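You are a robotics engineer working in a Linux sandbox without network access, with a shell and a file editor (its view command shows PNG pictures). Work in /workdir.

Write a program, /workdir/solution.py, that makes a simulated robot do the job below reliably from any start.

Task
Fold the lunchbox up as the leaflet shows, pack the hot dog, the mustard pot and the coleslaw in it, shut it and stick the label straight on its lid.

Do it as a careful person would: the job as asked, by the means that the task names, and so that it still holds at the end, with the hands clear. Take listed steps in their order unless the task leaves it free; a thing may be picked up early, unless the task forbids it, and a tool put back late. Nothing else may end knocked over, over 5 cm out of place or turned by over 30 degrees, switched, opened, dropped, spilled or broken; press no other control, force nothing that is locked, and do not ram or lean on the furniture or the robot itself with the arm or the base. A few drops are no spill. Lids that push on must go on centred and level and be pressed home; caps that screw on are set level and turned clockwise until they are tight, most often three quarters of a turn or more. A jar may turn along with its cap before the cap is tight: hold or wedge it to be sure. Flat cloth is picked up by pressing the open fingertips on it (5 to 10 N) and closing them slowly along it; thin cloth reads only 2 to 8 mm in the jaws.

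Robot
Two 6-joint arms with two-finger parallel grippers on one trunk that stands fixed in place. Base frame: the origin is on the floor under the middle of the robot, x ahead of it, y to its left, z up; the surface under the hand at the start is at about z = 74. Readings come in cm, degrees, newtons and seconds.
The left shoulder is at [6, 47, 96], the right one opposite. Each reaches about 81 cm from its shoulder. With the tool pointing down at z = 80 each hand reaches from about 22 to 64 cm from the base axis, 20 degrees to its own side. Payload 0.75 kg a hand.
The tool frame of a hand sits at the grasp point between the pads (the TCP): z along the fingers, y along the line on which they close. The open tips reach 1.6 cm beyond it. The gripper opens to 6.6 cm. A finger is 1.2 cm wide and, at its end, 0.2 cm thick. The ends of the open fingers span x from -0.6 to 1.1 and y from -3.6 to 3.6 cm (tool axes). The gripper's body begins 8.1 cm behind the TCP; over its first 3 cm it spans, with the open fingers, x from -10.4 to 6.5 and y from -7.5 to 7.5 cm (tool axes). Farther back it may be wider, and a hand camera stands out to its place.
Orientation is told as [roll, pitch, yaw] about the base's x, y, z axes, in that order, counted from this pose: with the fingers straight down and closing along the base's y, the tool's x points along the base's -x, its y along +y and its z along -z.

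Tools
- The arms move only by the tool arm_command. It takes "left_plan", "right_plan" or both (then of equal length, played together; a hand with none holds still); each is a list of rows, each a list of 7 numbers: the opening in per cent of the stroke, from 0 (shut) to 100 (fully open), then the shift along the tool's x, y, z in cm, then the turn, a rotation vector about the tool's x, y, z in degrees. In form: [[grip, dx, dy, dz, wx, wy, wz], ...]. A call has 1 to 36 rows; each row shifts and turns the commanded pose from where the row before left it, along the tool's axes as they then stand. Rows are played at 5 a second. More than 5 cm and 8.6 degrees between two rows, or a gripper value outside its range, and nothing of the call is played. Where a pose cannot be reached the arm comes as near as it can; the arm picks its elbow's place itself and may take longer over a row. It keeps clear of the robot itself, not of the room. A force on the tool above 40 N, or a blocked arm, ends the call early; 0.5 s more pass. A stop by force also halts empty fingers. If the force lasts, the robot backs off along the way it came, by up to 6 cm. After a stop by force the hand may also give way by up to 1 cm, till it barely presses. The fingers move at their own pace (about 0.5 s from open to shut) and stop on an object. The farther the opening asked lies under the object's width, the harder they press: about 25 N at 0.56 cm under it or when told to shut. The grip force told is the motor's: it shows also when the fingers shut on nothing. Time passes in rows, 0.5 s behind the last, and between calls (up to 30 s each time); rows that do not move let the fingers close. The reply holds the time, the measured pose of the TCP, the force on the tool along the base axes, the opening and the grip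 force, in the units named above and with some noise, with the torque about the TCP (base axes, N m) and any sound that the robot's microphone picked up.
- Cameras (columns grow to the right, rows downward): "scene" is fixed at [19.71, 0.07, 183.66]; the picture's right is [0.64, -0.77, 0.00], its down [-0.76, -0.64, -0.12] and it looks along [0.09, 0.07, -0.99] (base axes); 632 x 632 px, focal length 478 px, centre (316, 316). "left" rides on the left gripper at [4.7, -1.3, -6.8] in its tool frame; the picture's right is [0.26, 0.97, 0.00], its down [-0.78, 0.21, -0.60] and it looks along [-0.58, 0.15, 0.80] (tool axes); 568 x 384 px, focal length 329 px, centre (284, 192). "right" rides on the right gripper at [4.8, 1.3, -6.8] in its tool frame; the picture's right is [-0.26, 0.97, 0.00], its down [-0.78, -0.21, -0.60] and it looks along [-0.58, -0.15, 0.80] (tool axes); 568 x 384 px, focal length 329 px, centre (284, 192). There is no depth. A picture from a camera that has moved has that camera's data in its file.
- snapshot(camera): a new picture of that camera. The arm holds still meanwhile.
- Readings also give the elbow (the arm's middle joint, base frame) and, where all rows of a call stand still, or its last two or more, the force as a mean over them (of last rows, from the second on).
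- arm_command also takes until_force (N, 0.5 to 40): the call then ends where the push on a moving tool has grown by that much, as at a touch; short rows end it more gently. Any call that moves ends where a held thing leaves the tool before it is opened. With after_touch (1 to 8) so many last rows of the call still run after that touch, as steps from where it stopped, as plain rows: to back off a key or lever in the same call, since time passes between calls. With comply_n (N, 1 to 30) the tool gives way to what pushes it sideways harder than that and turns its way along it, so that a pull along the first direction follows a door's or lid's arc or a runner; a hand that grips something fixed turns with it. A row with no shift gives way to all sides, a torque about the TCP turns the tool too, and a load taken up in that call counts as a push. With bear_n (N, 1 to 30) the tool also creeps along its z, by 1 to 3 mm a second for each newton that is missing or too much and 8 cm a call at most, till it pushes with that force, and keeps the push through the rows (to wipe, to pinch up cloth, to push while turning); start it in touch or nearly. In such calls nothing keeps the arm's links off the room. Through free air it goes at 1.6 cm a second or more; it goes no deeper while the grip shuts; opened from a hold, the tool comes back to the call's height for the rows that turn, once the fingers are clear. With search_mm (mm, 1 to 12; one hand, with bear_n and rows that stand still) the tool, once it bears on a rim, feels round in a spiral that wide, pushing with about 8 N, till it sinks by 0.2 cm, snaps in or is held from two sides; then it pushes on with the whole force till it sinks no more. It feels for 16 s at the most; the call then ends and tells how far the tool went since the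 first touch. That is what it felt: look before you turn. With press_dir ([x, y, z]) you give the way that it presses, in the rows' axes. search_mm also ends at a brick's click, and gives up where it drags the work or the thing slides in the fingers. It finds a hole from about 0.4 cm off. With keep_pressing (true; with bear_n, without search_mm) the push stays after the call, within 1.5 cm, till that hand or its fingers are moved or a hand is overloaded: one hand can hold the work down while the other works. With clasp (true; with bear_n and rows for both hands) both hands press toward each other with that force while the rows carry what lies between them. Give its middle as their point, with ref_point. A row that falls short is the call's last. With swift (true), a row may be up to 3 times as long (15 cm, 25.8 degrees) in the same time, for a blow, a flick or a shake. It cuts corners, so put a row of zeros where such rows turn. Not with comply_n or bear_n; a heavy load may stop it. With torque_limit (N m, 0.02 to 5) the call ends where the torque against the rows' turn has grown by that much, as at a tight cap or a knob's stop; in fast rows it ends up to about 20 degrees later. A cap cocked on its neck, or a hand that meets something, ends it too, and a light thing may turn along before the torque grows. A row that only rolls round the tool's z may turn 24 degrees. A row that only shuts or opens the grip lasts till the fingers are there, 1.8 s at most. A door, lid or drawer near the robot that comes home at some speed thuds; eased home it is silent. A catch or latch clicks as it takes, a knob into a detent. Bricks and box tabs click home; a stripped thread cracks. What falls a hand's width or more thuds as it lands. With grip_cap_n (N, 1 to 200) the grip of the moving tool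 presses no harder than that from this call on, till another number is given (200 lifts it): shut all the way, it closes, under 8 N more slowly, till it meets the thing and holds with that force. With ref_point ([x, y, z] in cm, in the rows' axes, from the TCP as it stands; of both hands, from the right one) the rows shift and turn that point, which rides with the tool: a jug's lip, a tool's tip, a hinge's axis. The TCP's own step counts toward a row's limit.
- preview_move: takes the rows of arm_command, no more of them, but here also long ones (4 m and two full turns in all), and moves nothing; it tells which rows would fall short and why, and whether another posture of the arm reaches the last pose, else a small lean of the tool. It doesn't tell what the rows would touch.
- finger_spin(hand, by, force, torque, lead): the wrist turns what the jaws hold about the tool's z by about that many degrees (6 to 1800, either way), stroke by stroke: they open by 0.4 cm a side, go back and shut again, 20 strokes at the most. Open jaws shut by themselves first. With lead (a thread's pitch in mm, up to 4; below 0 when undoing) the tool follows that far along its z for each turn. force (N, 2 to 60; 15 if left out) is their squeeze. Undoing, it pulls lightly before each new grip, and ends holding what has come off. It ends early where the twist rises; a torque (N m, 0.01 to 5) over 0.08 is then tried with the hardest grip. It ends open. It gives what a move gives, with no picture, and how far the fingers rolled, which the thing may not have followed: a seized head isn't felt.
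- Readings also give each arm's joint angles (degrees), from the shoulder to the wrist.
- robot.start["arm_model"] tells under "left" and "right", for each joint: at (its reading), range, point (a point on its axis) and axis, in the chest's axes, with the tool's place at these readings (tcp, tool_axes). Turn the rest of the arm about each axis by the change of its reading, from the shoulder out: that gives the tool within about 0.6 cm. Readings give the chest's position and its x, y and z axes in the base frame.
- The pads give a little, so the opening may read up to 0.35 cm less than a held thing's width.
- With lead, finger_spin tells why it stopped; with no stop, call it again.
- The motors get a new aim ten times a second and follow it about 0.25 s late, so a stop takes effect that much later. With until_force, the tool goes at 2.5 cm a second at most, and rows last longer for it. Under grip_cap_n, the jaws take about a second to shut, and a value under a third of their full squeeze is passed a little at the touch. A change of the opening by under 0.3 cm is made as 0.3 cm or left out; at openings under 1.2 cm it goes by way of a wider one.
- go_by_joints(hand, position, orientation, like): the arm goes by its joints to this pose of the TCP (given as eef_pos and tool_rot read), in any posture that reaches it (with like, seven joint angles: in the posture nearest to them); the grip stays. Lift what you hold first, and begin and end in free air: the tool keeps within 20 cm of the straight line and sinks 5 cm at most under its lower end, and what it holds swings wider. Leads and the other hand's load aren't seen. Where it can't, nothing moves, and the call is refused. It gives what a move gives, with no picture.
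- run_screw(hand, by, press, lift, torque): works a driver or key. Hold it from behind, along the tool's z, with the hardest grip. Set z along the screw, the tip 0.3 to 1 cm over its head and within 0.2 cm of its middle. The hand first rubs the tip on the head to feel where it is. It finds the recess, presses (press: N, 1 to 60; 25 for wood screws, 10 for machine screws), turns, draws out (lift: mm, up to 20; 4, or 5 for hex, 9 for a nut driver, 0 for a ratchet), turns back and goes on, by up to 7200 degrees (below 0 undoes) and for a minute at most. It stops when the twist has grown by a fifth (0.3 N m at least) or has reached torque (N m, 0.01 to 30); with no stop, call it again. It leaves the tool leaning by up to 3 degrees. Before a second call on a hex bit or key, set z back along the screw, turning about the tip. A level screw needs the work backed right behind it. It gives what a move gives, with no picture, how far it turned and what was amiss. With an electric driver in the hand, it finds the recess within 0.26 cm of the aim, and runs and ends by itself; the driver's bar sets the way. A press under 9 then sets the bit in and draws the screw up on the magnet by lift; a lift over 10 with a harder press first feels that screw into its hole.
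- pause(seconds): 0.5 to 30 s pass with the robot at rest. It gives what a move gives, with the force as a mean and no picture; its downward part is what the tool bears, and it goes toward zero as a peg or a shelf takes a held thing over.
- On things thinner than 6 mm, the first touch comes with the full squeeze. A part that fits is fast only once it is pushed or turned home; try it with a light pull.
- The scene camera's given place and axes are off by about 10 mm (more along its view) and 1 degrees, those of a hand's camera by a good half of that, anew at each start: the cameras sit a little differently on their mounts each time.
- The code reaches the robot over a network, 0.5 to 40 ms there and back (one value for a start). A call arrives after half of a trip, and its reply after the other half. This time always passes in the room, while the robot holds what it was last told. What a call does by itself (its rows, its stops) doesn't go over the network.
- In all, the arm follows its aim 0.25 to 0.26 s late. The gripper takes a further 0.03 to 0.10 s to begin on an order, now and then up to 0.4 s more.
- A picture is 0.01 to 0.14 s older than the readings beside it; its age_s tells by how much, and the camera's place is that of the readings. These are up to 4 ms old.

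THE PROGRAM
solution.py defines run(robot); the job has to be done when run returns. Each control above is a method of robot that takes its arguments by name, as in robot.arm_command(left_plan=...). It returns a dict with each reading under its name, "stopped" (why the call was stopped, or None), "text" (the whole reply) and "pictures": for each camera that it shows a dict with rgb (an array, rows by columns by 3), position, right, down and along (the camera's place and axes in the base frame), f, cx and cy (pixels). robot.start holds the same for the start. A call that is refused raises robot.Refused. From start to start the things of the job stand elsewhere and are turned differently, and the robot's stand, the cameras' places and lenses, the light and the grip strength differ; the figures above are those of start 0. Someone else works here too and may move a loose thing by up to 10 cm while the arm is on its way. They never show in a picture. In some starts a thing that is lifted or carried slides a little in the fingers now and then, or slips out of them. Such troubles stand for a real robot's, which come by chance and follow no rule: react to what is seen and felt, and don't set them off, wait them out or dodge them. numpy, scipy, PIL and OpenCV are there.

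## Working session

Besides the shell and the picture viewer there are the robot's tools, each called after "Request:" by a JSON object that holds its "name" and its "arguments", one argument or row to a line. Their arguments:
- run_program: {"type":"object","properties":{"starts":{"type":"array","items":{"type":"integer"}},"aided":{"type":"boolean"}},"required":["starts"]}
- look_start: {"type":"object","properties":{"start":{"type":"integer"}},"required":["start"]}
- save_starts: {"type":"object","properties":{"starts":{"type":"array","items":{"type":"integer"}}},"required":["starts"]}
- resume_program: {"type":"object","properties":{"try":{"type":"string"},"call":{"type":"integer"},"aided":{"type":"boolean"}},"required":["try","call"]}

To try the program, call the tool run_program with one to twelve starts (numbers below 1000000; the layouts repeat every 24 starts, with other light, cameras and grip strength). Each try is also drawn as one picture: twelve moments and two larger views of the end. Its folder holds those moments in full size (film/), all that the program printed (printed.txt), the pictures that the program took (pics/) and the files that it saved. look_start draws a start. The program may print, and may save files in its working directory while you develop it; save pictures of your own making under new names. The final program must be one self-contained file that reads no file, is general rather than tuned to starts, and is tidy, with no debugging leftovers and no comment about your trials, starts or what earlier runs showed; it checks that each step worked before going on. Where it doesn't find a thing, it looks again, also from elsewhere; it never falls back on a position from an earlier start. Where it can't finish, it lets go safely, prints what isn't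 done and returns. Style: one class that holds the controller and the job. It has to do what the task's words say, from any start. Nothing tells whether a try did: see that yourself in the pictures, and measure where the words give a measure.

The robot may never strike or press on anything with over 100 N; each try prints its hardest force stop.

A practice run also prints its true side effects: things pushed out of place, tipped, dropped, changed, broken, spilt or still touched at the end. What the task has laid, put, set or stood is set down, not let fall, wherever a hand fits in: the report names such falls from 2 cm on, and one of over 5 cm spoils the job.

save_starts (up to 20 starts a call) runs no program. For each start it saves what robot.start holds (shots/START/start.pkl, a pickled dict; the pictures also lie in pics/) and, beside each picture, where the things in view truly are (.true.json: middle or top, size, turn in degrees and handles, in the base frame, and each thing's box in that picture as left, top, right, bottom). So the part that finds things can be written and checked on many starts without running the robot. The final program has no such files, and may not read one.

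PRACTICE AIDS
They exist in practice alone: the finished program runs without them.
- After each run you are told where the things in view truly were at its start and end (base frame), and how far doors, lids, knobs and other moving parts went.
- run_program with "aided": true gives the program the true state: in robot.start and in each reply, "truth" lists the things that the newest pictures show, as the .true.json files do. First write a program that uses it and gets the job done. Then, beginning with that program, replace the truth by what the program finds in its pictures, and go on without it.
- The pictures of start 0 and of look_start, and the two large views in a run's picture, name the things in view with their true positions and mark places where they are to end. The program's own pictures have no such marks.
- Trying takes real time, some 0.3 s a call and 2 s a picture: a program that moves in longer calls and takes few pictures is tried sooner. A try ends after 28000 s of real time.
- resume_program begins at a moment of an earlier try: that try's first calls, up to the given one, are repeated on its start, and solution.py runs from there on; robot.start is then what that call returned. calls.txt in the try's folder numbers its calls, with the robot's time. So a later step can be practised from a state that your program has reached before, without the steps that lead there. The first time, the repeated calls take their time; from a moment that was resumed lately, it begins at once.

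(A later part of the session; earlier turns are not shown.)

Request:
{"name": "resume_program", "arguments": {
  "try": "020_start5",
  "call": 48,
  "aided": true
}}

```text
start 5: the program ran to its end; ended at 133 s after 27 calls; force stops 0; side effects: lunch box right inner is still touched; picture: runs/025_start5/film.png
truly, at the start (base frame, cm): lunchbox middle [28.4, 3.4, 74.1], turned -85.0 degrees; hot dog middle [28.0, 33.9, 75.8], turned -180.0 degrees; lunchbox inside top [28.8, 3.4, 74.3], turned -85.0 degrees; mustard pot middle [44.0, 47.1, 75.3], turned 131.0 degrees; coleslaw middle [42.8, 35.3, 75.7], turned 57.0 degrees; label middle [31.0, -33.8, 81.5], turned -111.0 degrees; lunchbox right outer wall middle [29.6, -10.1, 74.1], turned to 0.0 degrees (shut 90.0, open 0.0); lunchbox front wall middle [18.9, 2.6, 74.1], turned to 0.0 degrees (shut 90.0, open 0.0); lunchbox back wall middle [37.9, 4.2, 74.1], turned to -0.0 degrees (shut 90.0, open 0.0); lunchbox right wall top middle [29.9, -13.5, 74.1], turned to 0.0 degrees (shut 90.0, open 0.0); lunchbox right front ear middle [20.1, -10.2, 74.1], turned to -0.0 degrees (shut 90.0, open 0.0); lunchbox right back ear middle [38.9, -8.6, 74.1], turned to 0.0 degrees (shut 90.0, open 0.0); lunchbox left inner wall middle [26.6, 23.7, 74.1], turned to 0.0 degrees (shut 90.0, open 0.0); lunchbox right inner wall middle [30.2, -16.9, 74.1], turned to 0.0 degrees (shut 90.0, open 0.0); lunchbox left back ear middle [36.7, 17.0, 74.1], turned to 0.0 degrees (shut 90.0, open 0.0); lunchbox left wall top middle [26.9, 20.3, 74.1], turned to 0.0 degrees (shut 90.0, open 0.0)
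truly, at the end (base frame, cm): lunchbox middle [30.6, 5.3, 74.2], turned -91.0 degrees; hot dog middle [30.2, 44.8, 75.8], turned -180.0 degrees; lunchbox inside top [31.0, 5.3, 74.3], turned -91.0 degrees; mustard pot middle [44.0, 47.1, 75.3], turned 131.0 degrees; coleslaw middle [52.2, 44.5, 75.7], turned 58.0 degrees; label middle [31.0, -33.8, 81.5], turned -111.0 degrees; lunchbox right inner wall middle [30.2, -15.1, 74.1], turned to 0.2 degrees (shut 90.0, open 0.0); lunchbox right wall top middle [30.2, -11.7, 74.1], turned to -0.1 degrees (shut 90.0, open 0.0); lunchbox right outer wall middle [30.3, -8.2, 74.1], turned to -0.0 degrees (shut 90.0, open 0.0); lunchbox right front ear middle [20.9, -7.3, 74.2], turned to 0.9 degrees (shut 90.0, open 0.0); lunchbox right back ear middle [39.8, -7.8, 74.2], turned to 1.1 degrees (shut 90.0, open 0.0); lunchbox left inner wall middle [31.1, 25.7, 74.2], turned to -0.0 degrees (shut 90.0, open 0.0); lunchbox left wall top middle [31.1, 22.3, 74.2], turned to 0.0 degrees (shut 90.0, open 0.0); lunchbox left back ear middle [40.4, 17.9, 74.2], turned to 0.0 degrees (shut 90.0, open 0.0); lunchbox left outer wall middle [31.0, 18.8, 74.2], turned to 0.0 degrees (shut 90.0, open 0.0); lunchbox left lid wing middle [50.0, 16.4, 74.2], turned to 1.8 degrees (shut 90.0, open 0.0)
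truly, parts that move: lunchbox right outer wall turns from 90 (shut) to 0 (open) degrees: 0 at the start, 0 to 1 on the way, -0 at the end; lunchbox front wall turns from 90 (shut) to 0 (open) degrees: 0 at the start, 0 to 0.1 on the way, 0 at the end; lunchbox back wall turns from 90 (shut) to 0 (open) degrees: -0 at the start, -0 to -0 on the way, 0 at the end; lunchbox right wall top turns from 90 (shut) to 0 (open) degrees: 0 at the start, -0.1 to 0.1 on the way, -0.1 at the end; lunchbox right front ear turns from 90 (shut) to 0 (open) degrees: -0 at the start, -0 to 0.9 on the way, 0.9 at the end; lunchbox right back ear turns from 90 (shut) to 0 (open) degrees: 0 at the start, 0 to 1.1 on the way, 1.1 at the end; lunchbox left inner wall turns from 90 (shut) to 0 (open) degrees: 0 at the start, 0 to 0 on the way, -0 at the end; lunchbox right inner wall turns from 90 (shut) to 0 (open) degrees: 0 at the start, 0 to 0.2 on the way, 0.2 at the end
```

```bash
cd /workdir; grep -v CLEAR v/out.txt
```

```text
[49] 90.7 L(20.5 13.5 7.5) e(-1 1 -1) F(-12 2 3) g6.6 R(20.6 -7.0 3.9) e(-0 -0 -1) F(-17 -16 2) g0.0
[50] 92.0 R(20.7 -7.0 0.3) e(1 0 4) F(-17 -15 8) g0.0
[51] 93.8 L(20.7 13.1 2.5) e(1 0 2) F(-14 6 9) g6.6
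[52] 95.3 L(21.0 12.6 2.5) e(4 3 0) F(-8 9 4) g6.6
[53] 97.5 L(20.4 12.1 4.3) e(-2 1 -2) F(11 2 -8) g6.6
PRY z0 -0.05 z1 -0.05 e -0.28 -0.08
  SEE[54] pry: 30.5 5.2 74.3 y2 t1 lW=14.7 rBE=1 rO=1 rW=1
[55] 98.8 L(20.7 13.4 3.2) e(1 0 0) F(-12 3 5) g6.6
  SEE[56] set: 30.5 5.2 74.2 y2 t0 rBE=1.1 rO=0.6 rW=1.1
[57] 102.0 R(2.2 -7.5 0.3) e(2 5 5) F(1 3 4) g0.0
[58] 104.6 L(21.5 11.2 2.7) e(9 11 -1) F(-8 10 5) g6.6
  SEE[59] w: 30.5 5.2 74.1 y-1 t0 lW=1.9 rFE=0.9 rBE=1.1 rO=0.4
[60] 108.0 L(14.8 11.0 11.2) e(-1 0 1) F(11 -3 -6) g6.6
  SEE[62] 40: 30.5 5.2 74.1 y-1 t0 lW=1.9 rFE=0.9 rBE=1.1 rO=0.4 rW=1.1
[63] 111.8 L(3.6 12.2 14.4) e(-0 -1 2) F(10 -3 -6) g5.3
  SEE[65] 90: 30.5 5.2 74.1 y-1 t0 rFE=0.9 rBE=1.1 rO=0.4
[66] 114.8 R(-1.8 -19.8 0.3) e(2 2 4) F(-3 -5 11) g0.0
  SEE[67] repin: 30.6 5.2 74.2 y-1 t0 rFE=0.9 rBE=1.1
[68] 117.5 L(-6.3 12.3 9.5) e(-0 -0 -0) F(5 -1 5) g4.0
  SEE[70] 140: 30.6 5.2 74.2 y-1 t0 rFE=0.9 rBE=1.1 rI=0.2
[72] 131.2 L(7.9 12.3 13.3) e(0 -0 -1) F(-10 2 4) g6.6
  SEE[73] 70: 30.6 5.3 74.2 y-1 t0 lW=1.8 rFE=0.9 rBE=1.1 rI=0.2
[74] 132.8 L(7.7 18.9 13.4) e(-1 -1 1) F(11 -2 -6) g6.6
  SEE[75] free: 30.6 5.3 74.2 y-1 t0 lW=1.8 rFE=0.9 rBE=1.1 rI=0.2
calls 75
```

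View /workdir/v/see.png

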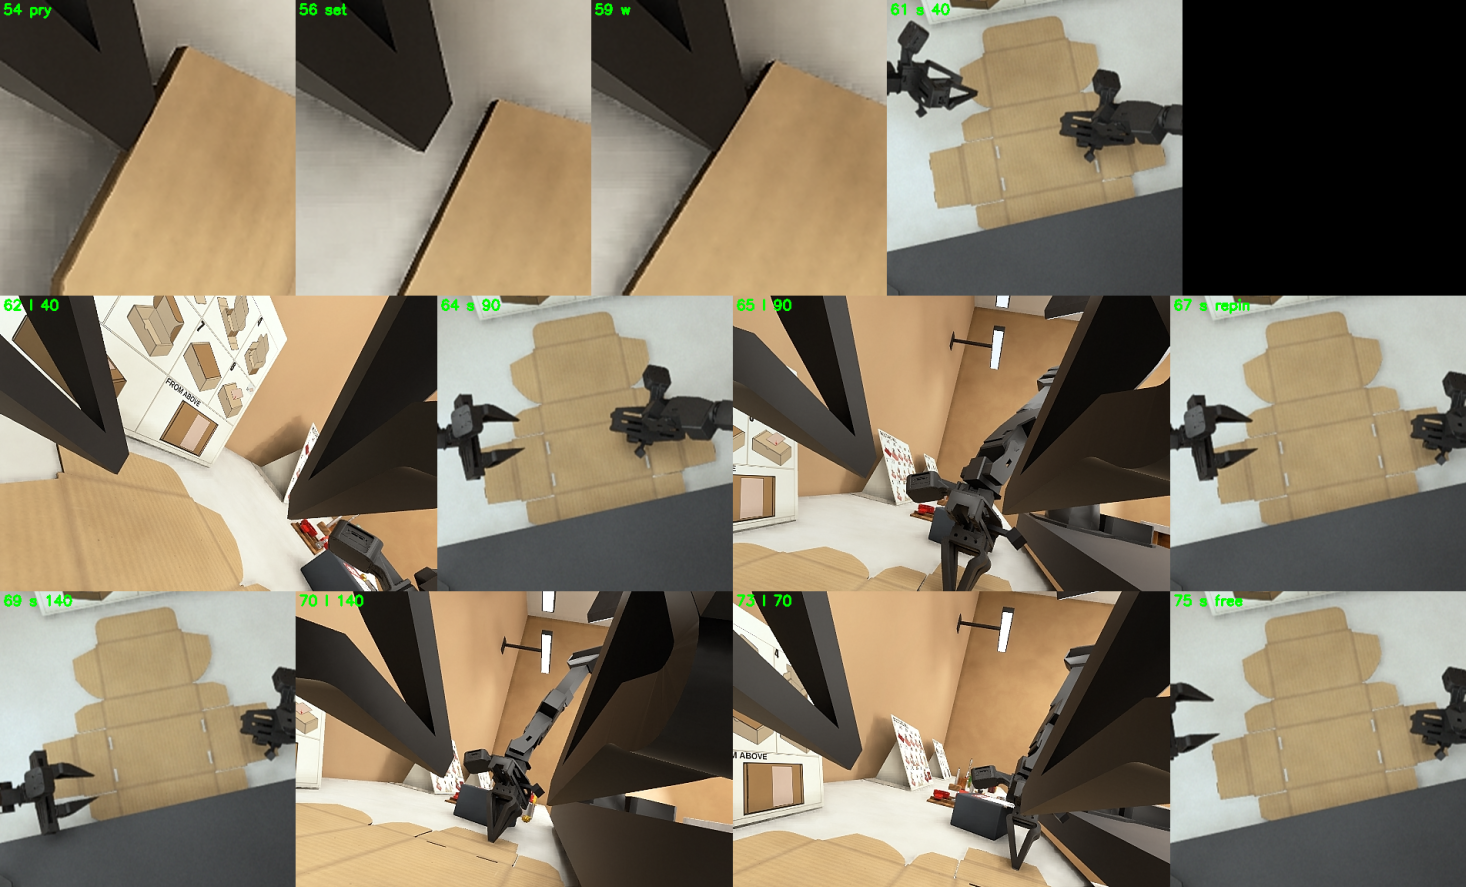

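```bash
cd /workdir; ls; ls dev; wc -l dev/*.py; cat solution.py
```

```text
dev
pics
runs
shots
solution.py
start0
v
__pycache__
base0.py
cal.pkl
cal.py
calcache.pkl
core.py
dry.py
flat.py
geo.py
job.py
kin.py
lab.py
t1.py
t2.py
t3.py
t4.py
t5.py
t6.py
t7.py
t8.py
t9.py
util.py
vis.py
   35 dev/base0.py
   60 dev/cal.py
   98 dev/core.py
   31 dev/dry.py
   63 dev/flat.py
   81 dev/geo.py
   88 dev/job.py
   47 dev/kin.py
   99 dev/lab.py
   13 dev/t1.py
   17 dev/t2.py
   10 dev/t3.py
   29 dev/t4.py
   34 dev/t5.py
   21 dev/t6.py
   15 dev/t7.py
   14 dev/t8.py
   16 dev/t9.py
   41 dev/util.py
   85 dev/vis.py
  897 total
import sys; sys.path.insert(0,'/workdir/dev')
from lab import *
def exp(s):
    h,o='left','right'
    s.swing(left=s.S(h,20.6,15.6,5,50,6.6,low=True),right=s.pin(o,20.6,7,z=4))
    s.go(o,s.pin(o,20.6,7),speed=6)
    at=s.pry(h,(20.6,9.2),-90,5.35,22);s.zoom('set',h)
    s.go(o,[s.pin(o,20.6,7,z=1.5),s.pin(o,2,8,z=1.5),s.pin(o,2,8)],speed=9)
    s.go(h,[at(6,0),at(4.5,0),at(3,.3)],speed=2.5);s.zoom('w',h)
    def arc(t,y=12.3): return s.S(h,6.4+14.2*cosd(t),y,14.2*sind(t),np.interp(t,[0,30,120],[50,55,65]),np.interp(t,[70,110],[6.6,4]),roll=np.interp(t,[10,70],[90,0]),low=True)
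    s.move(left=[arc(t) for t in range(10,41,10)],speed=6);s.see('40',['scene',h])
    s.move(left=[arc(t) for t in range(50,91,10)],speed=8);s.see('90',['scene',h])
    s.go(o,[s.pin(o,2,8,z=1.5),s.pin(o,-2,20,z=1.5),s.pin(o,-2,20)],speed=8);s.see('repin',['scene'])
    s.move(left=[arc(t) for t in (100,110,120,130,138)],speed=8);s.see('140',['scene',h])
    s.call('pause',seconds=10)
    s.move(left=[arc(t) for t in range(130,69,-10)],speed=10);s.see('70',[h])
    s.move(left=arc(70,19),speed=8);s.see('free',['scene'])
def run(robot): lab(Dev,robot,exp,('020_start5',48))
```

```bash
cd /workdir; cat dev/kin.py dev/core.py dev/geo.py
```

```text
import numpy as np
from scipy.spatial.transform import Rotation as Rot
SH={'left':np.array([6.,47,96]),'right':np.array([6.,-47,96])}
L1,L2,L3,OFF=30.59,30.0,19.97,11.24
LIM=np.array([[-175,175],[-104,70],[2,178],[-175,175],[-105,126],[-175,175]],float)
R0=np.diag([-1.,1,-1])
def rpy(r,p,y): return Rot.from_euler('xyz',[r,p,y],degrees=True).as_matrix()@R0
def torpy(R): return Rot.from_matrix(R@R0).as_euler('xyz',degrees=True)
def Rx(a):
    c,s=np.cos(np.radians(a)),np.sin(np.radians(a));return np.array([[1,0,0],[0,c,-s],[0,s,c]])
def Ry(a):
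    c,s=np.cos(np.radians(a)),np.sin(np.radians(a));return np.array([[c,0,s],[0,1,0],[-s,0,c]])
def Rz(a):
    c,s=np.cos(np.radians(a)),np.sin(np.radians(a));return np.array([[c,-s,0],[s,c,0],[0,0,1]])
def aim(az,tilt,roll=0):
    """tool points to azimuth az, tilt from straight down; roll about tool z"""
    return Rz(az)@Ry(180-tilt)@Rz(roll)
def fk(h,a,pts=False):
    A=Rz(a[0]); e=SH[h]+A@Ry(a[1]+OFF)[:,2]*L1
    B=A@Ry(a[1]+a[2]); w=e+B[:,2]*L2
    R=B@Rz(a[3])@Ry(a[4])@Rz(a[5]); p=w+R[:,2]*L3
    return (p,R,e,w) if pts else (p,R)
def ik(h,p,R,flip=False):
    w=np.asarray(p)-R[:,2]*L3-SH[h]; a1=np.degrees(np.arctan2(w[1],w[0])); r=np.hypot(w[0],w[1]); d=np.hypot(r,w[2])
    if d>L1+L2: return None
    a2=np.degrees(np.arctan2(r,w[2])-np.arccos((L1**2+d*d-L2**2)/(2*L1*d)))-OFF
    a3=180-np.degrees(np.arccos((L1**2+L2**2-d*d)/(2*L1*L2)))+OFF
    M=(Rz(a1)@Ry(a2+a3)).T@R
    a5=np.degrees(np.arccos(np.clip(M[2,2],-1,1))); a4=np.degrees(np.arctan2(M[1,2],M[0,2])); a6=np.degrees(np.arctan2(M[2,1],-M[2,0]))
    if flip: a4=(a4+360)%360-180;a5=-a5;a6=(a6+360)%360-180
    return np.array([a1,a2,a3,a4,a5,a6])
def ok(h,p,R,m=3,dmax=59):
    if np.linalg.norm(np.asarray(p)-R[:,2]*L3-SH[h])>dmax: return False
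    a=ik(h,p,R); return bool(np.all(a>LIM[:,0]+m) and np.all(a<LIM[:,1]-m))
def qa(h,q):
    q=np.array(q)[[0,1,3,4,5,6]]
    return q*np.array([-1,1,1,-1,1,-1]) if h=='left' else q
def jac(h,a):
    A=Rz(a[0]); e=SH[h]+A@Ry(a[1]+OFF)[:,2]*L1
    B=A@Ry(a[1]+a[2]); w=e+B[:,2]*L2
    Cc=B@Rz(a[3]); D=Cc@Ry(a[4]); p=w+D[:,2]*L3
    ax=[np.array([0,0,1.]),A[:,1],A[:,1],B[:,2],Cc[:,1],D[:,2]]; pt=[SH[h],SH[h],e,w,w,w]
    return np.array([np.r_[np.cross(x,p-o),x] for x,o in zip(ax,pt)]).T
def grav(h,a):
    p,R,e,w=fk(h,a,True);J=jac(h,a);ax=J[3:].T;pt=[SH[h],SH[h],e,w,w,w]
    ms=[(1,0.8,SH[h]*.3+e*.7),(2,.75,e*.4+w*.6),(5,.9,w+R[:,2]*7-R[:,0]*1.2)]
    return np.array([sum(m*.0981*np.cross(c-pt[j],[0,0,-1])@ax[j] for k,m,c in ms if k>=j) for j in range(6)])
import numpy as np
from kin import *
HANDS=('left','right')
SIDE={'left':1,'right':-1}
TABLE=74.0
TIP=np.array([0.4,0,1.6])
STROKE=6.6
def unit(v):
    v=np.asarray(v,float);return v/np.linalg.norm(v)
class Pose:
    """p: middle between the fingertips' ends."""
    def __init__(s,p,R,gap=0.,finger=0,push=(0,0,0)):
        s.R=R;s.gap=gap;s.p=np.asarray(p,float)-finger*R[:,1]*(gap/2+.1);s.push=np.asarray(push,float)
    def moved(s,d=(0,0,0),gap=None,push=None):
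        return Pose(s.p+d,s.R,s.gap if gap is None else gap,0,s.push if push is None else push)
    def toward(s,o,t):
        w=Rot.from_matrix(s.R.T@o.R).as_rotvec()
        return Pose(s.p+(o.p-s.p)*t,s.R@Rot.from_rotvec(w*t).as_matrix(),s.gap+(o.gap-s.gap)*t,0,s.push+(o.push-s.push)*t)
    def tip(s,finger): return s.p+finger*s.R[:,1]*(s.gap/2+.1)
class Unreachable(Exception): pass
class Stopped(Exception): pass
SOFT=np.array([.3,.25,.18,.5,.6,1.0])   # deg per Nm
class Core:
    def __init__(s,robot):
        s.robot=robot;s.last=robot.start
        s.off={h:np.zeros(6) for h in HANDS}
        s.cmd={h:s.joints(h) for h in HANDS}
        s.want={h:s.joints(h) for h in HANDS}
        s.lead={h:np.zeros(6) for h in HANDS}
        s.bias={h:np.zeros(6) for h in HANDS}
        s.goal={h:s.pose(h) for h in HANDS}
    def call(s,name,**kw):
        r=getattr(s.robot,name)(**kw)
        if 'left_eef_pos' in r: s.last=r
        return r
    def joints(s,h):
        q=qa(h,s.last[h+'_joint angles']);p,R=fk(h,q)
        return q+np.r_[np.degrees(np.linalg.lstsq(jac(h,q)[:3,:3],s.last[h+'_eef_pos']-p,rcond=.05)[0]),0,0,0]
    def pose(s,h):
        p,R=fk(h,s.joints(h)+s.off[h]);return Pose(p+R@TIP,R,s.last[h+'_finger_gap'])
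    def solve(s,h,P):
        a=ik(h,P.p-P.R@TIP,P.R)
        if a is None or a[2]<25: raise Unreachable(f'{h} far {P.p}')
        a=a-s.off[h]
        if np.any(a<LIM[:,0]+3) or np.any(a>LIM[:,1]-3) or a[4]<10: raise Unreachable(f'{h} limit {P.p} {a}')
        return a
    def drive(s,h,P):
        a=s.solve(h,P);g=grav(h,a)
        band=np.array([.17,.55+.08*abs(g[1]),.45+.035*abs(g[2]),.2,.3,.2]);sag=np.array([0,.22+.14*g[1],.12*g[2],.15*g[3],.3*g[4]-.1,0])
        s.lead[h]=np.clip(s.lead[h]+(a-s.want[h])*12,-1,1);s.want[h]=a
        return a+s.lead[h]*band-sag+s.bias[h]+SOFT*(jac(h,a)[:3].T@P.push)/100
    def sync(s,h,P):
        a=s.drive(h,P);p,R=fk(h,a)
        q=a*[-1,1,1,-1,1,-1] if h=='left' else a
        s.cmd[h]=a;s.goal[h]=P.moved(gap=s.goal[h].gap)
        s.call('go_by_joints',hand=h,position=p.tolist(),orientation=torpy(R).tolist(),like=np.insert(q,2,0).tolist())
    def play(s,tracks,**kw):
        n=max(map(len,tracks.values()))
        for k in range(0,n,36):
            plans={}
            for h,tr in tracks.items():
                rows=[]
                for i in range(k,min(n,k+36)):
                    P=tr[min(i,len(tr)-1)];a=s.drive(h,P);p0,R0_=fk(h,s.cmd[h]);p1,R1=fk(h,a)
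                    rows.append([float(np.clip(P.gap/STROKE*100,0,100)),*(R0_.T@(p1-p0)).tolist(),*Rot.from_matrix(R0_.T@R1).as_rotvec(degrees=True).tolist()])
                    s.cmd[h]=a;s.goal[h]=P
                plans[h+'_plan']=rows
            r=s.call('arm_command',**plans,**kw)
            if r['stopped'] or 'out of reach' in r['text']:
                s.rebase(*tracks);raise Stopped(r['stopped'] or 'reach')
    def rebase(s,*hands):
        for h in hands:
            s.cmd[h]=s.joints(h);s.want[h]=s.joints(h);s.lead[h]=np.zeros(6);s.goal[h]=s.pose(h).moved(gap=s.goal[h].gap)
    def move(s,speed=12.,hold=0,left=None,right=None,**kw):
        ways={h:(w if isinstance(w,list) else [w]) for h,w in(('left',left),('right',right)) if w is not None}
        tracks={h:[] for h in ways};at={h:s.goal[h] for h in ways}
        for k in range(max(map(len,ways.values()))):
            to={h:w[min(k,len(w)-1)] for h,w in ways.items()}
            n=max(int(np.ceil(max(np.linalg.norm(to[h].p-at[h].p)/(speed*.2),np.degrees(Rot.from_matrix(at[h].R.T@to[h].R).magnitude())/4.8,np.linalg.norm(to[h].push-at[h].push)/5,1e-6))) for h in ways)
            for h in ways: tracks[h]+=[at[h].toward(to[h],(i+1)/n) for i in range(n)]
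            at=to
        for h in ways: tracks[h]+=[at[h]]*hold
        s.play(tracks,**kw)
    def go(s,h,way,**kw): s.move(**{h:way},**kw)
    def swing(s,left=None,right=None):
        tracks={}
        for h,P in(('left',left),('right',right)):
            if P is None: continue
            a0=s.solve(h,s.goal[h])+s.off[h];a1=s.solve(h,P)+s.off[h]
            F=[fk(h,a0+(a1-a0)*t) for t in np.linspace(0,1,11)]
            n=int(np.ceil(10*max(max(np.linalg.norm(p1-p0)/3,np.degrees(Rot.from_matrix(Ra.T@Rb).magnitude())/5) for (p0,Ra),(p1,Rb) in zip(F,F[1:]))))+1
            tracks[h]=[Pose(p+R@TIP,R,P.gap) for p,R in(fk(h,a0+(a1-a0)*t) for t in np.linspace(0,1,n+1)[1:])]
        s.play(tracks)
    def trim(s,*hands):
        for h in hands: s.bias[h]=np.clip(s.bias[h]+(s.want[h]-s.joints(h))*.8,-1,1)
    def W(s,x,y,z=0.):
        return Rz(s.box[2])@[x,y,z]+[s.box[0],s.box[1],TABLE]
    def A(s,az,tilt,roll=0): return aim(az+s.box[2],tilt,roll)
from core import *
from scipy.spatial import ConvexHull
import itertools
def cub(x,y,z): return np.array(list(itertools.product(x,y,z)),float)
def hand_parts(h,gap):
    """convex parts in tool frame (TCP origin)"""
    o={}
    f=np.vstack([cub((-.1,.9),(0,.2),(1.6,)),cub((-1.9,2.4),(.3,2.7),(-4.3,)),cub((-2.8,2.6),(0,4.0),(-7.3,)),cub((-2.8,2.0),(0,4.2),(-8.5,))])
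    for k in(1,-1): o['f%+d'%k]=(f+[0,gap/2,0])*[1,k,1]
    o['rail']=cub((-3.2,2.6),(-7.5,7.5),(-8.3,-11.5))
    o['motor']=cub((-3.2,3.2),(-4,4),(-11.5,-15.5))
    o['wrist']=cub((-2.5,2.5),(-2.5,2.5),(-15.5,-22))
    o['d405']=cub((-2.1,2.1),(-2.1,2.1),(-1.5,1.3))@Ry(25).T+[-8.0,0,-11.0]
    o['neck']=cub((-6.5,-3),(-1.3,1.3),(-11.5,-13.5))
    o['cam']=cub((4.2,6.5),(-1.1-1.4*SIDE[h],1.1-1.4*SIDE[h]),(-6.5,-9.5))
    return o
def hand_world(h,P):
    t=P.p-P.R@TIP
    return {k:v@P.R.T+t for k,v in hand_parts(h,max(P.gap,0)).items()}
def edges(V):
    H=ConvexHull(V);E={}
    for s,e in zip(H.simplices,H.equations):
        for a,b in itertools.combinations(sorted(s),2): E.setdefault((a,b),[]).append(e[:3])
    return [k for k,v in E.items() if v[0]@v[1]<.999]

from scipy.optimize import nnls
def hull_dist(A,B):
    D=(A[:,None]-B[None]).reshape(-1,3)
    w,_=nnls(np.vstack([D.T,np.full(len(D),100.)]),[0,0,0,100.],maxiter=2000);return np.linalg.norm(w@D)
def mir(P): return [(x,-y) for x,y in P][::-1]
def sym(P): return P+mir(P)
PANELS={'base':(None,None,None,sym([(6.4,10.32),(-6.4,10.32)])),
 'F':('base',(-6.4,0),(0,1),sym([(-6.4,10),(-12.7,10)])),
 'B':('base',(6.4,0),(0,-1),sym([(12.7,10),(6.4,10)])),
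 'Lid':('B',(12.7,0),(0,-1),sym([(25.2,9.2),(12.7,9.2)])),
 'T':('Lid',(25.2,0),(0,-1),sym([(30.9,6.5),(30.25,8.05),(28.7,8.7),(25.2,8.7)]))}
for k,sg in(('l',1),('r',-1)):
    m=(lambda P:P) if sg>0 else mir
    PANELS[k+'FE']=('F',(0,10*sg),(sg,0),m([(-6.7,10),(-6.9,15.9),(-11,15.9),(-12.3,13.4),(-12.5,10)]))
    PANELS[k+'BE']=('B',(0,10*sg),(sg,0),m([(12.5,10),(12.3,13.4),(11,15.9),(6.9,15.9),(6.7,10)]))
    PANELS[k+'O']=('base',(0,10.32*sg),(sg,0),m([(6.5,10.32),(6.5,16.62),(-6.5,16.62),(-6.5,10.32)]))
    PANELS[k+'T']=(k+'O',(0,16.62*sg),(sg,0),m([(6.2,16.62),(6.2,17.32),(-6.2,17.32),(-6.2,16.62)]))
    PANELS[k+'I']=(k+'T',(0,17.32*sg),(sg,0),m([(6.15,17.32),(5.85,23.4),(-5.85,23.4),(-6.15,17.32)]))
    PANELS[k+'W']=('Lid',(0,9.2*sg),(sg,0),m([(24.5,9.2),(22.7,14.55),(18.6,14.55),(16.27,13.35),(13.96,11.34),(13,9.2)]))
def frames(box,ang):
    F={'base':(Rz(box[2]),np.array([box[0],box[1],TABLE+.15]))}
    for n,(par,pv,ax,_) in PANELS.items():
        if par:
            R,t=F[par];Q=Rot.from_rotvec(np.r_[ax,0]*ang.get(n,0.),degrees=True).as_matrix();pv=np.r_[pv,0]
            F[n]=(R@Q,t+R@(pv-Q@pv))
    return F
def box_world(box,ang):
    return {n:np.array([[x,y,z] for z in(-.13,.13) for x,y in PANELS[n][3]])@R.T+t for n,(R,t) in frames(box,ang).items()}
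def room(T):
    o={'plate':cub((-20,18),(-66,66),(81,83.5)),'leaflet':np.vstack([cub((63,75),(-16,28),(74,)),cub((74,75),(-16,28),(100,))])}
    for n in('hot dog','mustard pot','coleslaw','label'):
        if n in T:
            t=T[n];o[n]=cub(*[(-a/2-.01,a/2+.01) for a in t['size']])@Rz(t['yaw']).T+t['centre']
    t=T['label'];o['feeder']=cub((-6,6),(-3.3,8.5),(-7.5,0))@Rz(t['yaw']).T+t['centre']
    return o
def nearest(A,B,lim=3):
    o=[]
    for a,U in A.items():
        for b,V in B.items():
            if np.all(U.min(0)-V.max(0)<lim) and np.all(V.min(0)-U.max(0)<lim):
                d=hull_dist(U,V)
                if d<lim:o.append((round(float(d),1),a,b))
    return sorted(o)
def render(groups,az,el,c,size=44,n=440):
    import cv2
    V=Rz(az)@Ry(el);f=V[:,0];r=-V[:,1];d=-V[:,2];im=np.full((n,n,3),235,np.uint8);Z=np.full((n,n),1e9);yy,xx=np.mgrid[:n,:n]
    for G,col in groups:
        for name,P in G.items():
            Q=(P-c)@np.c_[r,d,f];Q[:,:2]=Q[:,:2]*n/size+n/2;H=ConvexHull(P)
            for sx,e in zip(H.simplices,H.equations):
                if e[:3]@f>-1e-3: continue
                m=cv2.fillConvexPoly(np.zeros((n,n),np.uint8),np.round(Q[sx,:2]).astype(np.int32),1)>0
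                k=np.linalg.lstsq(np.c_[Q[sx,:2],np.ones(3)],Q[sx,2],rcond=None)[0];z=np.clip(k[0]*xx+k[1]*yy+k[2],Q[sx,2].min(),Q[sx,2].max());m&=z<Z
                Z[m]=z[m];im[m]=np.array(col)*(.65+.35*e[:3]@unit([-.5,.3,.8]))
    im[(abs(np.gradient(np.minimum(Z,99))[0])>.6)|(abs(np.gradient(np.minimum(Z,99))[1])>.6)]=40
    return im
```

```bash
cd /workdir; cat dev/job.py dev/lab.py dev/dry.py
```

```text
from cal import *
FOOD={'hot dog':(16.6,5.4,3.6),'mustard pot':(4.4,4.4,2.7),'coleslaw':(5.6,5.6,3.4)}
OTHER={'left':'right','right':'left'}
def _skin(h):
    pts=[];side=[]
    for k,V in hand_parts(h,0).items():
        Q=[V[a]+(V[b]-V[a])*t for a,b in edges(V) for t in np.linspace(0,1,2+int(np.linalg.norm(V[b]-V[a])/1.3))]
        Q=np.unique(np.round(Q,2),axis=0);pts.append(Q-TIP);side+=[int(k[1:]) if k[0]=='f' else 0]*len(Q)
    return np.vstack(pts),np.array(side)
SKIN={h:_skin(h) for h in HANDS}
def skin(h,P):
    Q,k=SKIN[h];return (Q+np.outer(k,[0,P.gap/2,0]))@P.R.T+P.p
class Block:
    def __init__(s,c,yaw,size,round_=0.): s.c=np.asarray(c,float);s.yaw=yaw;s.size=np.asarray(size,float);s.round=round_
    def distance(s,Q):
        d=abs((Q-s.c)@Rz(s.yaw))-s.size/2;e=d[:,:2]+s.round
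        d=np.c_[np.linalg.norm(np.maximum(e,0),axis=1)+np.minimum(e.max(1),0)-s.round,d[:,2]]
        return (np.linalg.norm(np.maximum(d,0),axis=1)+np.minimum(d.max(1),0)).min()
    def rim(s):
        t=np.linspace(-1,1,9);o=np.ones(9);Q=np.r_[np.c_[t,o],np.c_[t,-o],np.c_[o,t],np.c_[-o,t]]
        if s.round: Q/=np.linalg.norm(Q,axis=1)[:,None]
        return np.c_[Q*s.size[:2]/2,np.zeros(36)]@Rz(s.yaw).T+s.c
PLATE=Block([-1,0,82.3],0,[39,132,2.4])
def food_block(n,x,y,yaw,foot=0.): return Block([x,y,TABLE+foot+FOOD[n][2]/2],yaw,FOOD[n],0 if n=='hot dog' else FOOD[n][0]/2)
def sind(a): return np.sin(np.radians(a))
def cosd(a): return np.cos(np.radians(a))
class Job(Cal):
    def room(s,h,P,blocks):
        try: s.solve(h,P)
        except Unreachable: return -9
        Q=skin(h,P);return min(b.distance(Q) for b in blocks)
    def S(s,h,x,y,z,tilt=0,gap=0,turn=0,roll=90,low=False,lean=0):
        """pose in the box frame mirrored to the hand's side: y counts outward; the tool points inward"""
        k=SIDE[h];R=Rz(s.box[2])@Ry(lean)@aim(-k*(90+turn),tilt,-k*roll)
        return Pose(s.W(x,k*y,z),R,gap,k if low else 0)
    def grips(s,n,b):
        for yaw in (b.yaw+np.array([0,180]) if n=='hot dog' else np.arange(0,360,15)):
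            for tilt in (0,12,24):
                az=np.degrees(np.arctan2(b.c[1]-47,b.c[0]-6));R=aim(yaw,tilt*np.sign(cosd(yaw-az)))
                P=Pose(b.c+[0,0,1.0-b.size[2]/2],R,STROKE)
                yield Pose(P.p+R[:,2]*[1,1,0],R,STROKE),tilt
    def carry_plan(s,n,spots):
        b=s.food[n];others=[PLATE]+[o for m,o in s.food.items() if m!=n];best=(-9,None)
        grips=[(P,t,min(s.room('left',P,others),s.room('left',P.moved([0,0,6]),others))) for P,t in s.grips(n,b)]
        for to in spots:
            A=Rz(to.yaw-b.yaw)
            for P,tilt,r in grips:
                if r<.3: continue
                Q=Pose(to.c+A@(P.p-b.c),A@P.R,STROKE);r=min(r,1.5,s.room('left',Q,others),s.room('left',Q.moved([0,0,6]),others))
                if r>.3:
                    sc=r-.02*tilt-.003*max(abs(s.solve('left',P)[5]),abs(s.solve('left',Q)[5]))-.02*np.linalg.norm(to.c-b.c)
                    if sc>best[0]: best=(sc,(P,Q,to))
        return best[1]
    def spots(s,n,ymin):
        b=s.food[n];o=[]
        for x in range(24,62,2):
            for y in np.arange(ymin+4,50,2.):
                to=food_block(n,x,y,180*round(b.yaw/180) if n=='hot dog' else b.yaw);Q=to.rim()
                if Q[:,0].min()>21 and all(f.distance(Q)>3 for m,f in s.food.items() if m!=n): o.append(to)
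        return sorted(o,key=lambda t:np.linalg.norm(t.c-b.c))[:8]
    def clear_food(s,ymin=41):
        for n in sorted(FOOD,key=lambda n:(n!='hot dog',-s.food[n].c[1])):
            if s.food[n].rim()[:,1].min()>ymin: continue
            P,Q,to=s.carry_plan(n,s.spots(n,ymin));up=[0,0,5]
            s.swing(left=P.moved([0,0,8]));s.move(left=P,speed=6)
            s.move(left=P.moved(gap=0),hold=6,grip_cap_n=5)
            s.move(left=[P.moved(up,0),Q.moved(up,0),Q.moved([0,0,1],0),Q.moved([0,0,-.1],0)],speed=8)
            s.move(left=Q,hold=2);s.move(left=Q.moved([0,0,8]),grip_cap_n=200);s.food[n]=to
    def drag(s,to,y=12,x=0,tilt=10):
        b0=s.box.copy();to=np.array(to,float);at=lambda z:{h:s.S(h,x,y,z,tilt,turn=-25+SIDE[h]*s.box[2],roll=60) for h in HANDS}
        s.swing(**at(10));s.move(**at(1.5));s.move(**at(0),speed=4)
        n=int(max(np.linalg.norm((to-b0)[:2]),abs(to-b0)[2]/5))+1;ways={h:[] for h in HANDS}
        for t in np.linspace(0,1,n+1)[1:]:
            s.box=b0+(to-b0)*t
            for h,P in at(0).items(): ways[h].append(P)
        s.move(**ways,speed=5,hold=1);s.move(**at(4))
    def pin(s,h,x,y,tilt=22,turn=-15,z=-.15):
        return s.S(h,x,y,z,tilt,turn=turn)
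    def pry(s,h,hinge,az,length,angle,roll=90):
        """hinge: point in the box frame; az: direction from the edge to the hinge"""
        k=SIDE[h];R=s.A(az,50,-k*roll);u=Rz(s.box[2]+az)[:,0];low=-np.sign(R[2,1])
        at=lambda r,z,N=0:Pose(s.W(*hinge,z)-u*r,R,STROKE,low,u*N)
        s.go(h,[at(length+1,1.2),at(length+.7,-.25)],speed=5);z0=s.pose(h).tip(low)[2]-TABLE
        s.go(h,[at(length+.6,z0-.03),at(length,z0-.03),at(length,z0-.05,5)],speed=2);e0=(s.pose(h).p-s.goal[h].p)@u;z1=s.pose(h).tip(low)[2]-TABLE
        s.go(h,[at(length*cosd(a),z0+length*sind(a),5) for a in np.linspace(0,angle,5)[1:]],speed=1.5);e1=(s.pose(h).p-s.goal[h].p)@u
        print('PRY z0 %.2f z1 %.2f e %.2f %.2f'%(z0,z1,e0,e1));s.zoom('pry',h)
        s.go(h,[at(length+1,length*sind(angle)),at(length+1,.6)],speed=6)
        return lambda r,z:at(r,z0+z)
import sys,os,traceback
from util import *
from core import *
AB={'front wall':'F','back wall':'B','lid':'Lid','tuck flap':'T'}
for n,k in(('left','l'),('right','r')):
    AB.update({f'{n} front ear':k+'FE',f'{n} back ear':k+'BE',f'{n} outer wall':k+'O',f'{n} wall top':k+'T',f'{n} inner wall':k+'I',f'{n} lid wing':k+'W'})
class Lab:
    """dev mixin: logs, state for resume"""
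    def setup(s,resume=None):
        s.n=0;s.T={};s.shots=[];s.states={};s.motion=pickle.dumps({})
        if resume:
            st=pickle.load(open(f'/workdir/runs/{resume[0]}/states.pkl','rb'))
            s.__dict__.update(pickle.loads(st[resume[1]]));s.n=resume[1]
            s.states={k:v for k,v in st.items() if k<resume[1]}
        else: s.T={t['name']:t for t in s.robot.start.get('truth',[])}
    def keep(s):
        s.states[s.n]=pickle.dumps({k:({a:b for a,b in v.items() if a!='pictures'} if k=='last' else v) for k,v in {**s.__dict__,**pickle.loads(s.motion)}.items() if k not in('robot','shots','states')})
    def call(s,name,**kw):
        s.keep()
        r=super().call(name,**kw);s.n+=1;s.motion=pickle.dumps({k:getattr(s,k) for k in('cmd','lead','want','goal')})
        if name in('arm_command',):
            o=f'[{s.n}] {r["clock"]}'
            for h in HANDS:
                if h+'_plan' in kw:
                    P=s.pose(h);A=Rz(getattr(s,'box',[0,0,0])[2]);fm=lambda v,k:' '.join(f'{x:.{k}f}' for x in v);o+=f' {h[0].upper()}({fm((P.p-s.W(0,0))@A,1)}) e({fm((P.p-s.goal[h].p)@A*10,0)}) F({fm(r[h+"_force"],0)}) g{P.gap:.1f}'
            print(o)
            for l in r['text'].split('\n'):
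                if not l.startswith(('left_','right_','clock','chest')) and 'allow a turn' not in l and 'stops so far' not in l: print('   !!',l)
        return r
    def see(s,tag='',cams=('scene','left','right')):
        seen={}
        for c in cams:
            r=s.call('snapshot',camera=c);im=r['pictures'][c]['rgb']
            if c=='scene':
                u=proj(r['pictures'][c],s.W(3,0,3));w=int(r['pictures'][c]['f']*30/np.linalg.norm(r['pictures'][c]['position']-s.W(3,0,3)))
                im=cv2.resize(cv2.getRectSubPix(im,(2*w,2*w),tuple(map(float,u))),(384,384),interpolation=cv2.INTER_CUBIC)
            else: im=im[::-1,::-1]
            im=np.ascontiguousarray(im);cv2.putText(im,f'{s.n} {c[0]} {tag}',(4,18),0,.6,(0,255,0),2);s.shots.append(im)
            seen.update({t['name']:t for t in r.get('truth',[])})
        s.T.update(seen);b=seen.get('lunchbox')
        print(f'  SEE[{s.n}] {tag}:','%.1f %.1f %.1f y%d t%d'%(*b['centre'],b['yaw']+90,b['tilt']) if b else '',' '.join(f"{v}={seen['lunchbox '+k]['now']:.3g}" for k,v in AB.items() if 'lunchbox '+k in seen and abs(seen['lunchbox '+k]['now'])>.15))
        return seen
    def finish(s):
        s.keep();pickle.dump(s.states,open('states.pkl','wb'))
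        if s.shots:
            rows=[[]]
            for im in s.shots:
                if sum(i.shape[1] for i in rows[-1])+im.shape[1]>1920: rows.append([])
                rows[-1].append(im)
            M=grid([np.hstack(r) for r in rows],1);Image.fromarray(M).save('see.png')
            sc=min(1,(1.3e6/M.shape[0]/M.shape[1])**.5);save('see',cv2.resize(M,None,fx=sc,fy=sc,interpolation=cv2.INTER_AREA))
def lab(cls,robot,fn,resume=None):
    sys.stdout=open('out.txt','w',buffering=1)
    s=cls(robot);s.setup(resume)
    try: fn(s)
    except Exception as e: print('File "',[f'{os.path.basename(f.filename)}:{f.lineno}' for f in traceback.extract_tb(e.__traceback__)][1:],repr(e)[:300])
    s.finish();print('calls',s.n);sys.stdout.close();sys.stdout=sys.__stdout__
    os.system('cp out.txt /workdir/v/out.txt')
class Dev(Lab,Core): pass
from job import *
class Dev(Lab,Job):
    ang={}
    def play(s,tracks,**kw):
        if getattr(s,'dry',0) or 1:
            n=max(map(len,tracks.values()));worst={};Rm=room(s.T);Rm.update({n:cub(*[(-a/2,a/2) for a in b.size])@Rz(b.yaw).T+b.c for n,b in getattr(s,'food',{}).items()})
            for i in list(range(0,n,3))+[n-1]:
                H={h:hand_world(h,tracks[h][min(i,len(tracks[h])-1)] if h in tracks else s.goal[h]) for h in HANDS}
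                for h in tracks:
                    for d,a,b in nearest(H[h],Rm,1):
                        if not(a[0]=='f' and b in FOOD and np.linalg.norm(Rm[b].mean(0)[:2]-s.goal[h].p[:2])<1.5): worst[h,a,b]=min(d,worst.get((h,a,b),9))
                    for a,V in H[h].items():
                        if a[0]!='f' and V[:,2].min()<TABLE+1: worst[h,a,'table']=min(round(V[:,2].min()-TABLE,1),worst.get((h,a,'table'),9))
                for d,a,b in nearest(H['left'],H['right'],1.5): worst['L-R',a,b]=min(d,worst.get(('L-R',a,b),9))
            if worst: print(f'  CLEAR[{s.n+1}]',' '.join(f"{'/'.join(k)}={v}" for k,v in worst.items()))
        super().play(tracks,**kw)
    def draw(s,ang=None,views=((0,25),(-90,20),(0,89))):
        G=[(box_world(s.box,ang or s.ang),(215,170,110)),(hand_world('left',s.goal['left']),(110,130,200)),(hand_world('right',s.goal['right']),(110,190,130)),(room(s.T),(170,150,170))]
        s.shots+=[render(G,az,el,s.W(3,0,6),52,384) for az,el in views]
    def zoom(s,tag,h):
        seen=s.see(tag,[h]);im=s.shots.pop();u=int(284-SIDE[h]*(12+s.goal[h].gap*16.5))
        im=cv2.resize(im[150:310,u-80:u+80],(384,384),interpolation=cv2.INTER_CUBIC);cv2.putText(im,f'{s.n} {tag}',(4,18),0,.6,(0,255,0),2);s.shots.append(im);return seen
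    def begin(s):
        """calibration (cached per start) and true places"""
        key=str(np.round(s.robot.start['pictures']['scene']['position'],1));f='/workdir/dev/calcache.pkl';C=pickle.load(open(f,'rb')) if os.path.exists(f) else {}
        tb=boxpose(s.T)
        if key in C or getattr(s,'dry',0):
            s.box=tb.copy();s.__dict__.update(C.get(key,{}));s.sync('left',s.park('left'));s.sync('right',s.park('right'))
        else:
            s.calibrate();C[key]={k:getattr(s,k) for k in('off','mount','box','scene')};pickle.dump(C,open(f,'wb'))
        s.see('start',['scene']);s.shots.pop();s.shift=s.box-boxpose(s.T);s.truefood()
    def truefood(s):
        s.food={n:food_block(n,*(s.T[n]['centre'][:2]+s.shift[:2]),s.T[n]['yaw'],s.T[n]['centre'][2]-TABLE-FOOD[n][2]/2) for n in FOOD}
    def truebox(s,tag='',cams=['scene']):
        T=s.see(tag,cams)
        if getattr(s,'dry',0): return
        M={'lunchbox':0,'lunchbox back wall':6.4,'lunchbox front wall':-6.4,'lunchbox left outer wall':10.32j,'lunchbox right outer wall':-10.32j}
        a=np.array([M[n] for n in M if n in T]);b=np.array([complex(*T[n].get('pivot',T[n]['centre'])[:2]) for n in M if n in T])
        r=np.sum((b-b.mean())*np.conj(a-a.mean()));r/=abs(r);c=b.mean()-r*a.mean();new=np.array([c.real,c.imag,np.degrees(np.angle(r))])+s.shift
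        print('  box',new,'moved',new-s.box);s.box=new
"""kinematic dry run of solution.py: python3 dry.py START"""
import sys,os,importlib.util
sys.path.insert(0,'/workdir/dev')
from lab import *
import lab as L
class Fake:
    class Refused(Exception): pass
    def __init__(s,n):
        s.start=start(n);s.start['truth']=list(truth(n).values());s.job=None;s.t=0
    def rep(s):
        j=s.job;r=dict(s.start);r['text']='';r['clock']=round(s.t,1)
        for h in HANDS:
            a=j.want[h];p,R=fk(h,a);q=a*[-1,1,1,-1,1,-1] if h=='left' else a
            r[h+'_eef_pos']=p;r[h+'_tool_rot']=torpy(R);r[h+'_joint angles']=np.insert(q,2,0);r[h+'_finger_gap']=j.goal[h].gap
        return r
    def arm_command(s,**kw):
        for h in HANDS:
            for row in kw.get(h+'_plan',[]):
                assert np.linalg.norm(row[1:4])<=5 and np.linalg.norm(row[4:])<=8.6,(h,row)
        s.t+=.5+.2*len(kw.get('left_plan') or kw['right_plan']);return s.rep()
    def go_by_joints(s,**kw): return s.rep()
    def pause(s,**kw): return s.rep()
    def snapshot(s,camera): return {'pictures':{camera:s.start['pictures'][camera]},'truth':s.start['truth'],'text':'','stopped':None}
old=Lab.setup
def setup(s,resume=None): s.robot.job=s;old(s,resume);s.dry=True
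Lab.setup=setup

os.makedirs('/tmp/dry',exist_ok=True);os.chdir('/tmp/dry')
sp=importlib.util.spec_from_file_location('sol','/workdir/solution.py');m=importlib.util.module_from_spec(sp);sp.loader.exec_module(m)
f=Fake(int(sys.argv[1]));m.run(f)
o=open('out.txt').read();print('\n'.join(l for l in o.split('\n') if 'CLEAR' in l));print(o[-700:] if 'File "' in o else f'dry ok, {f.t:.0f} s, '+o.split('\n')[-2])
```

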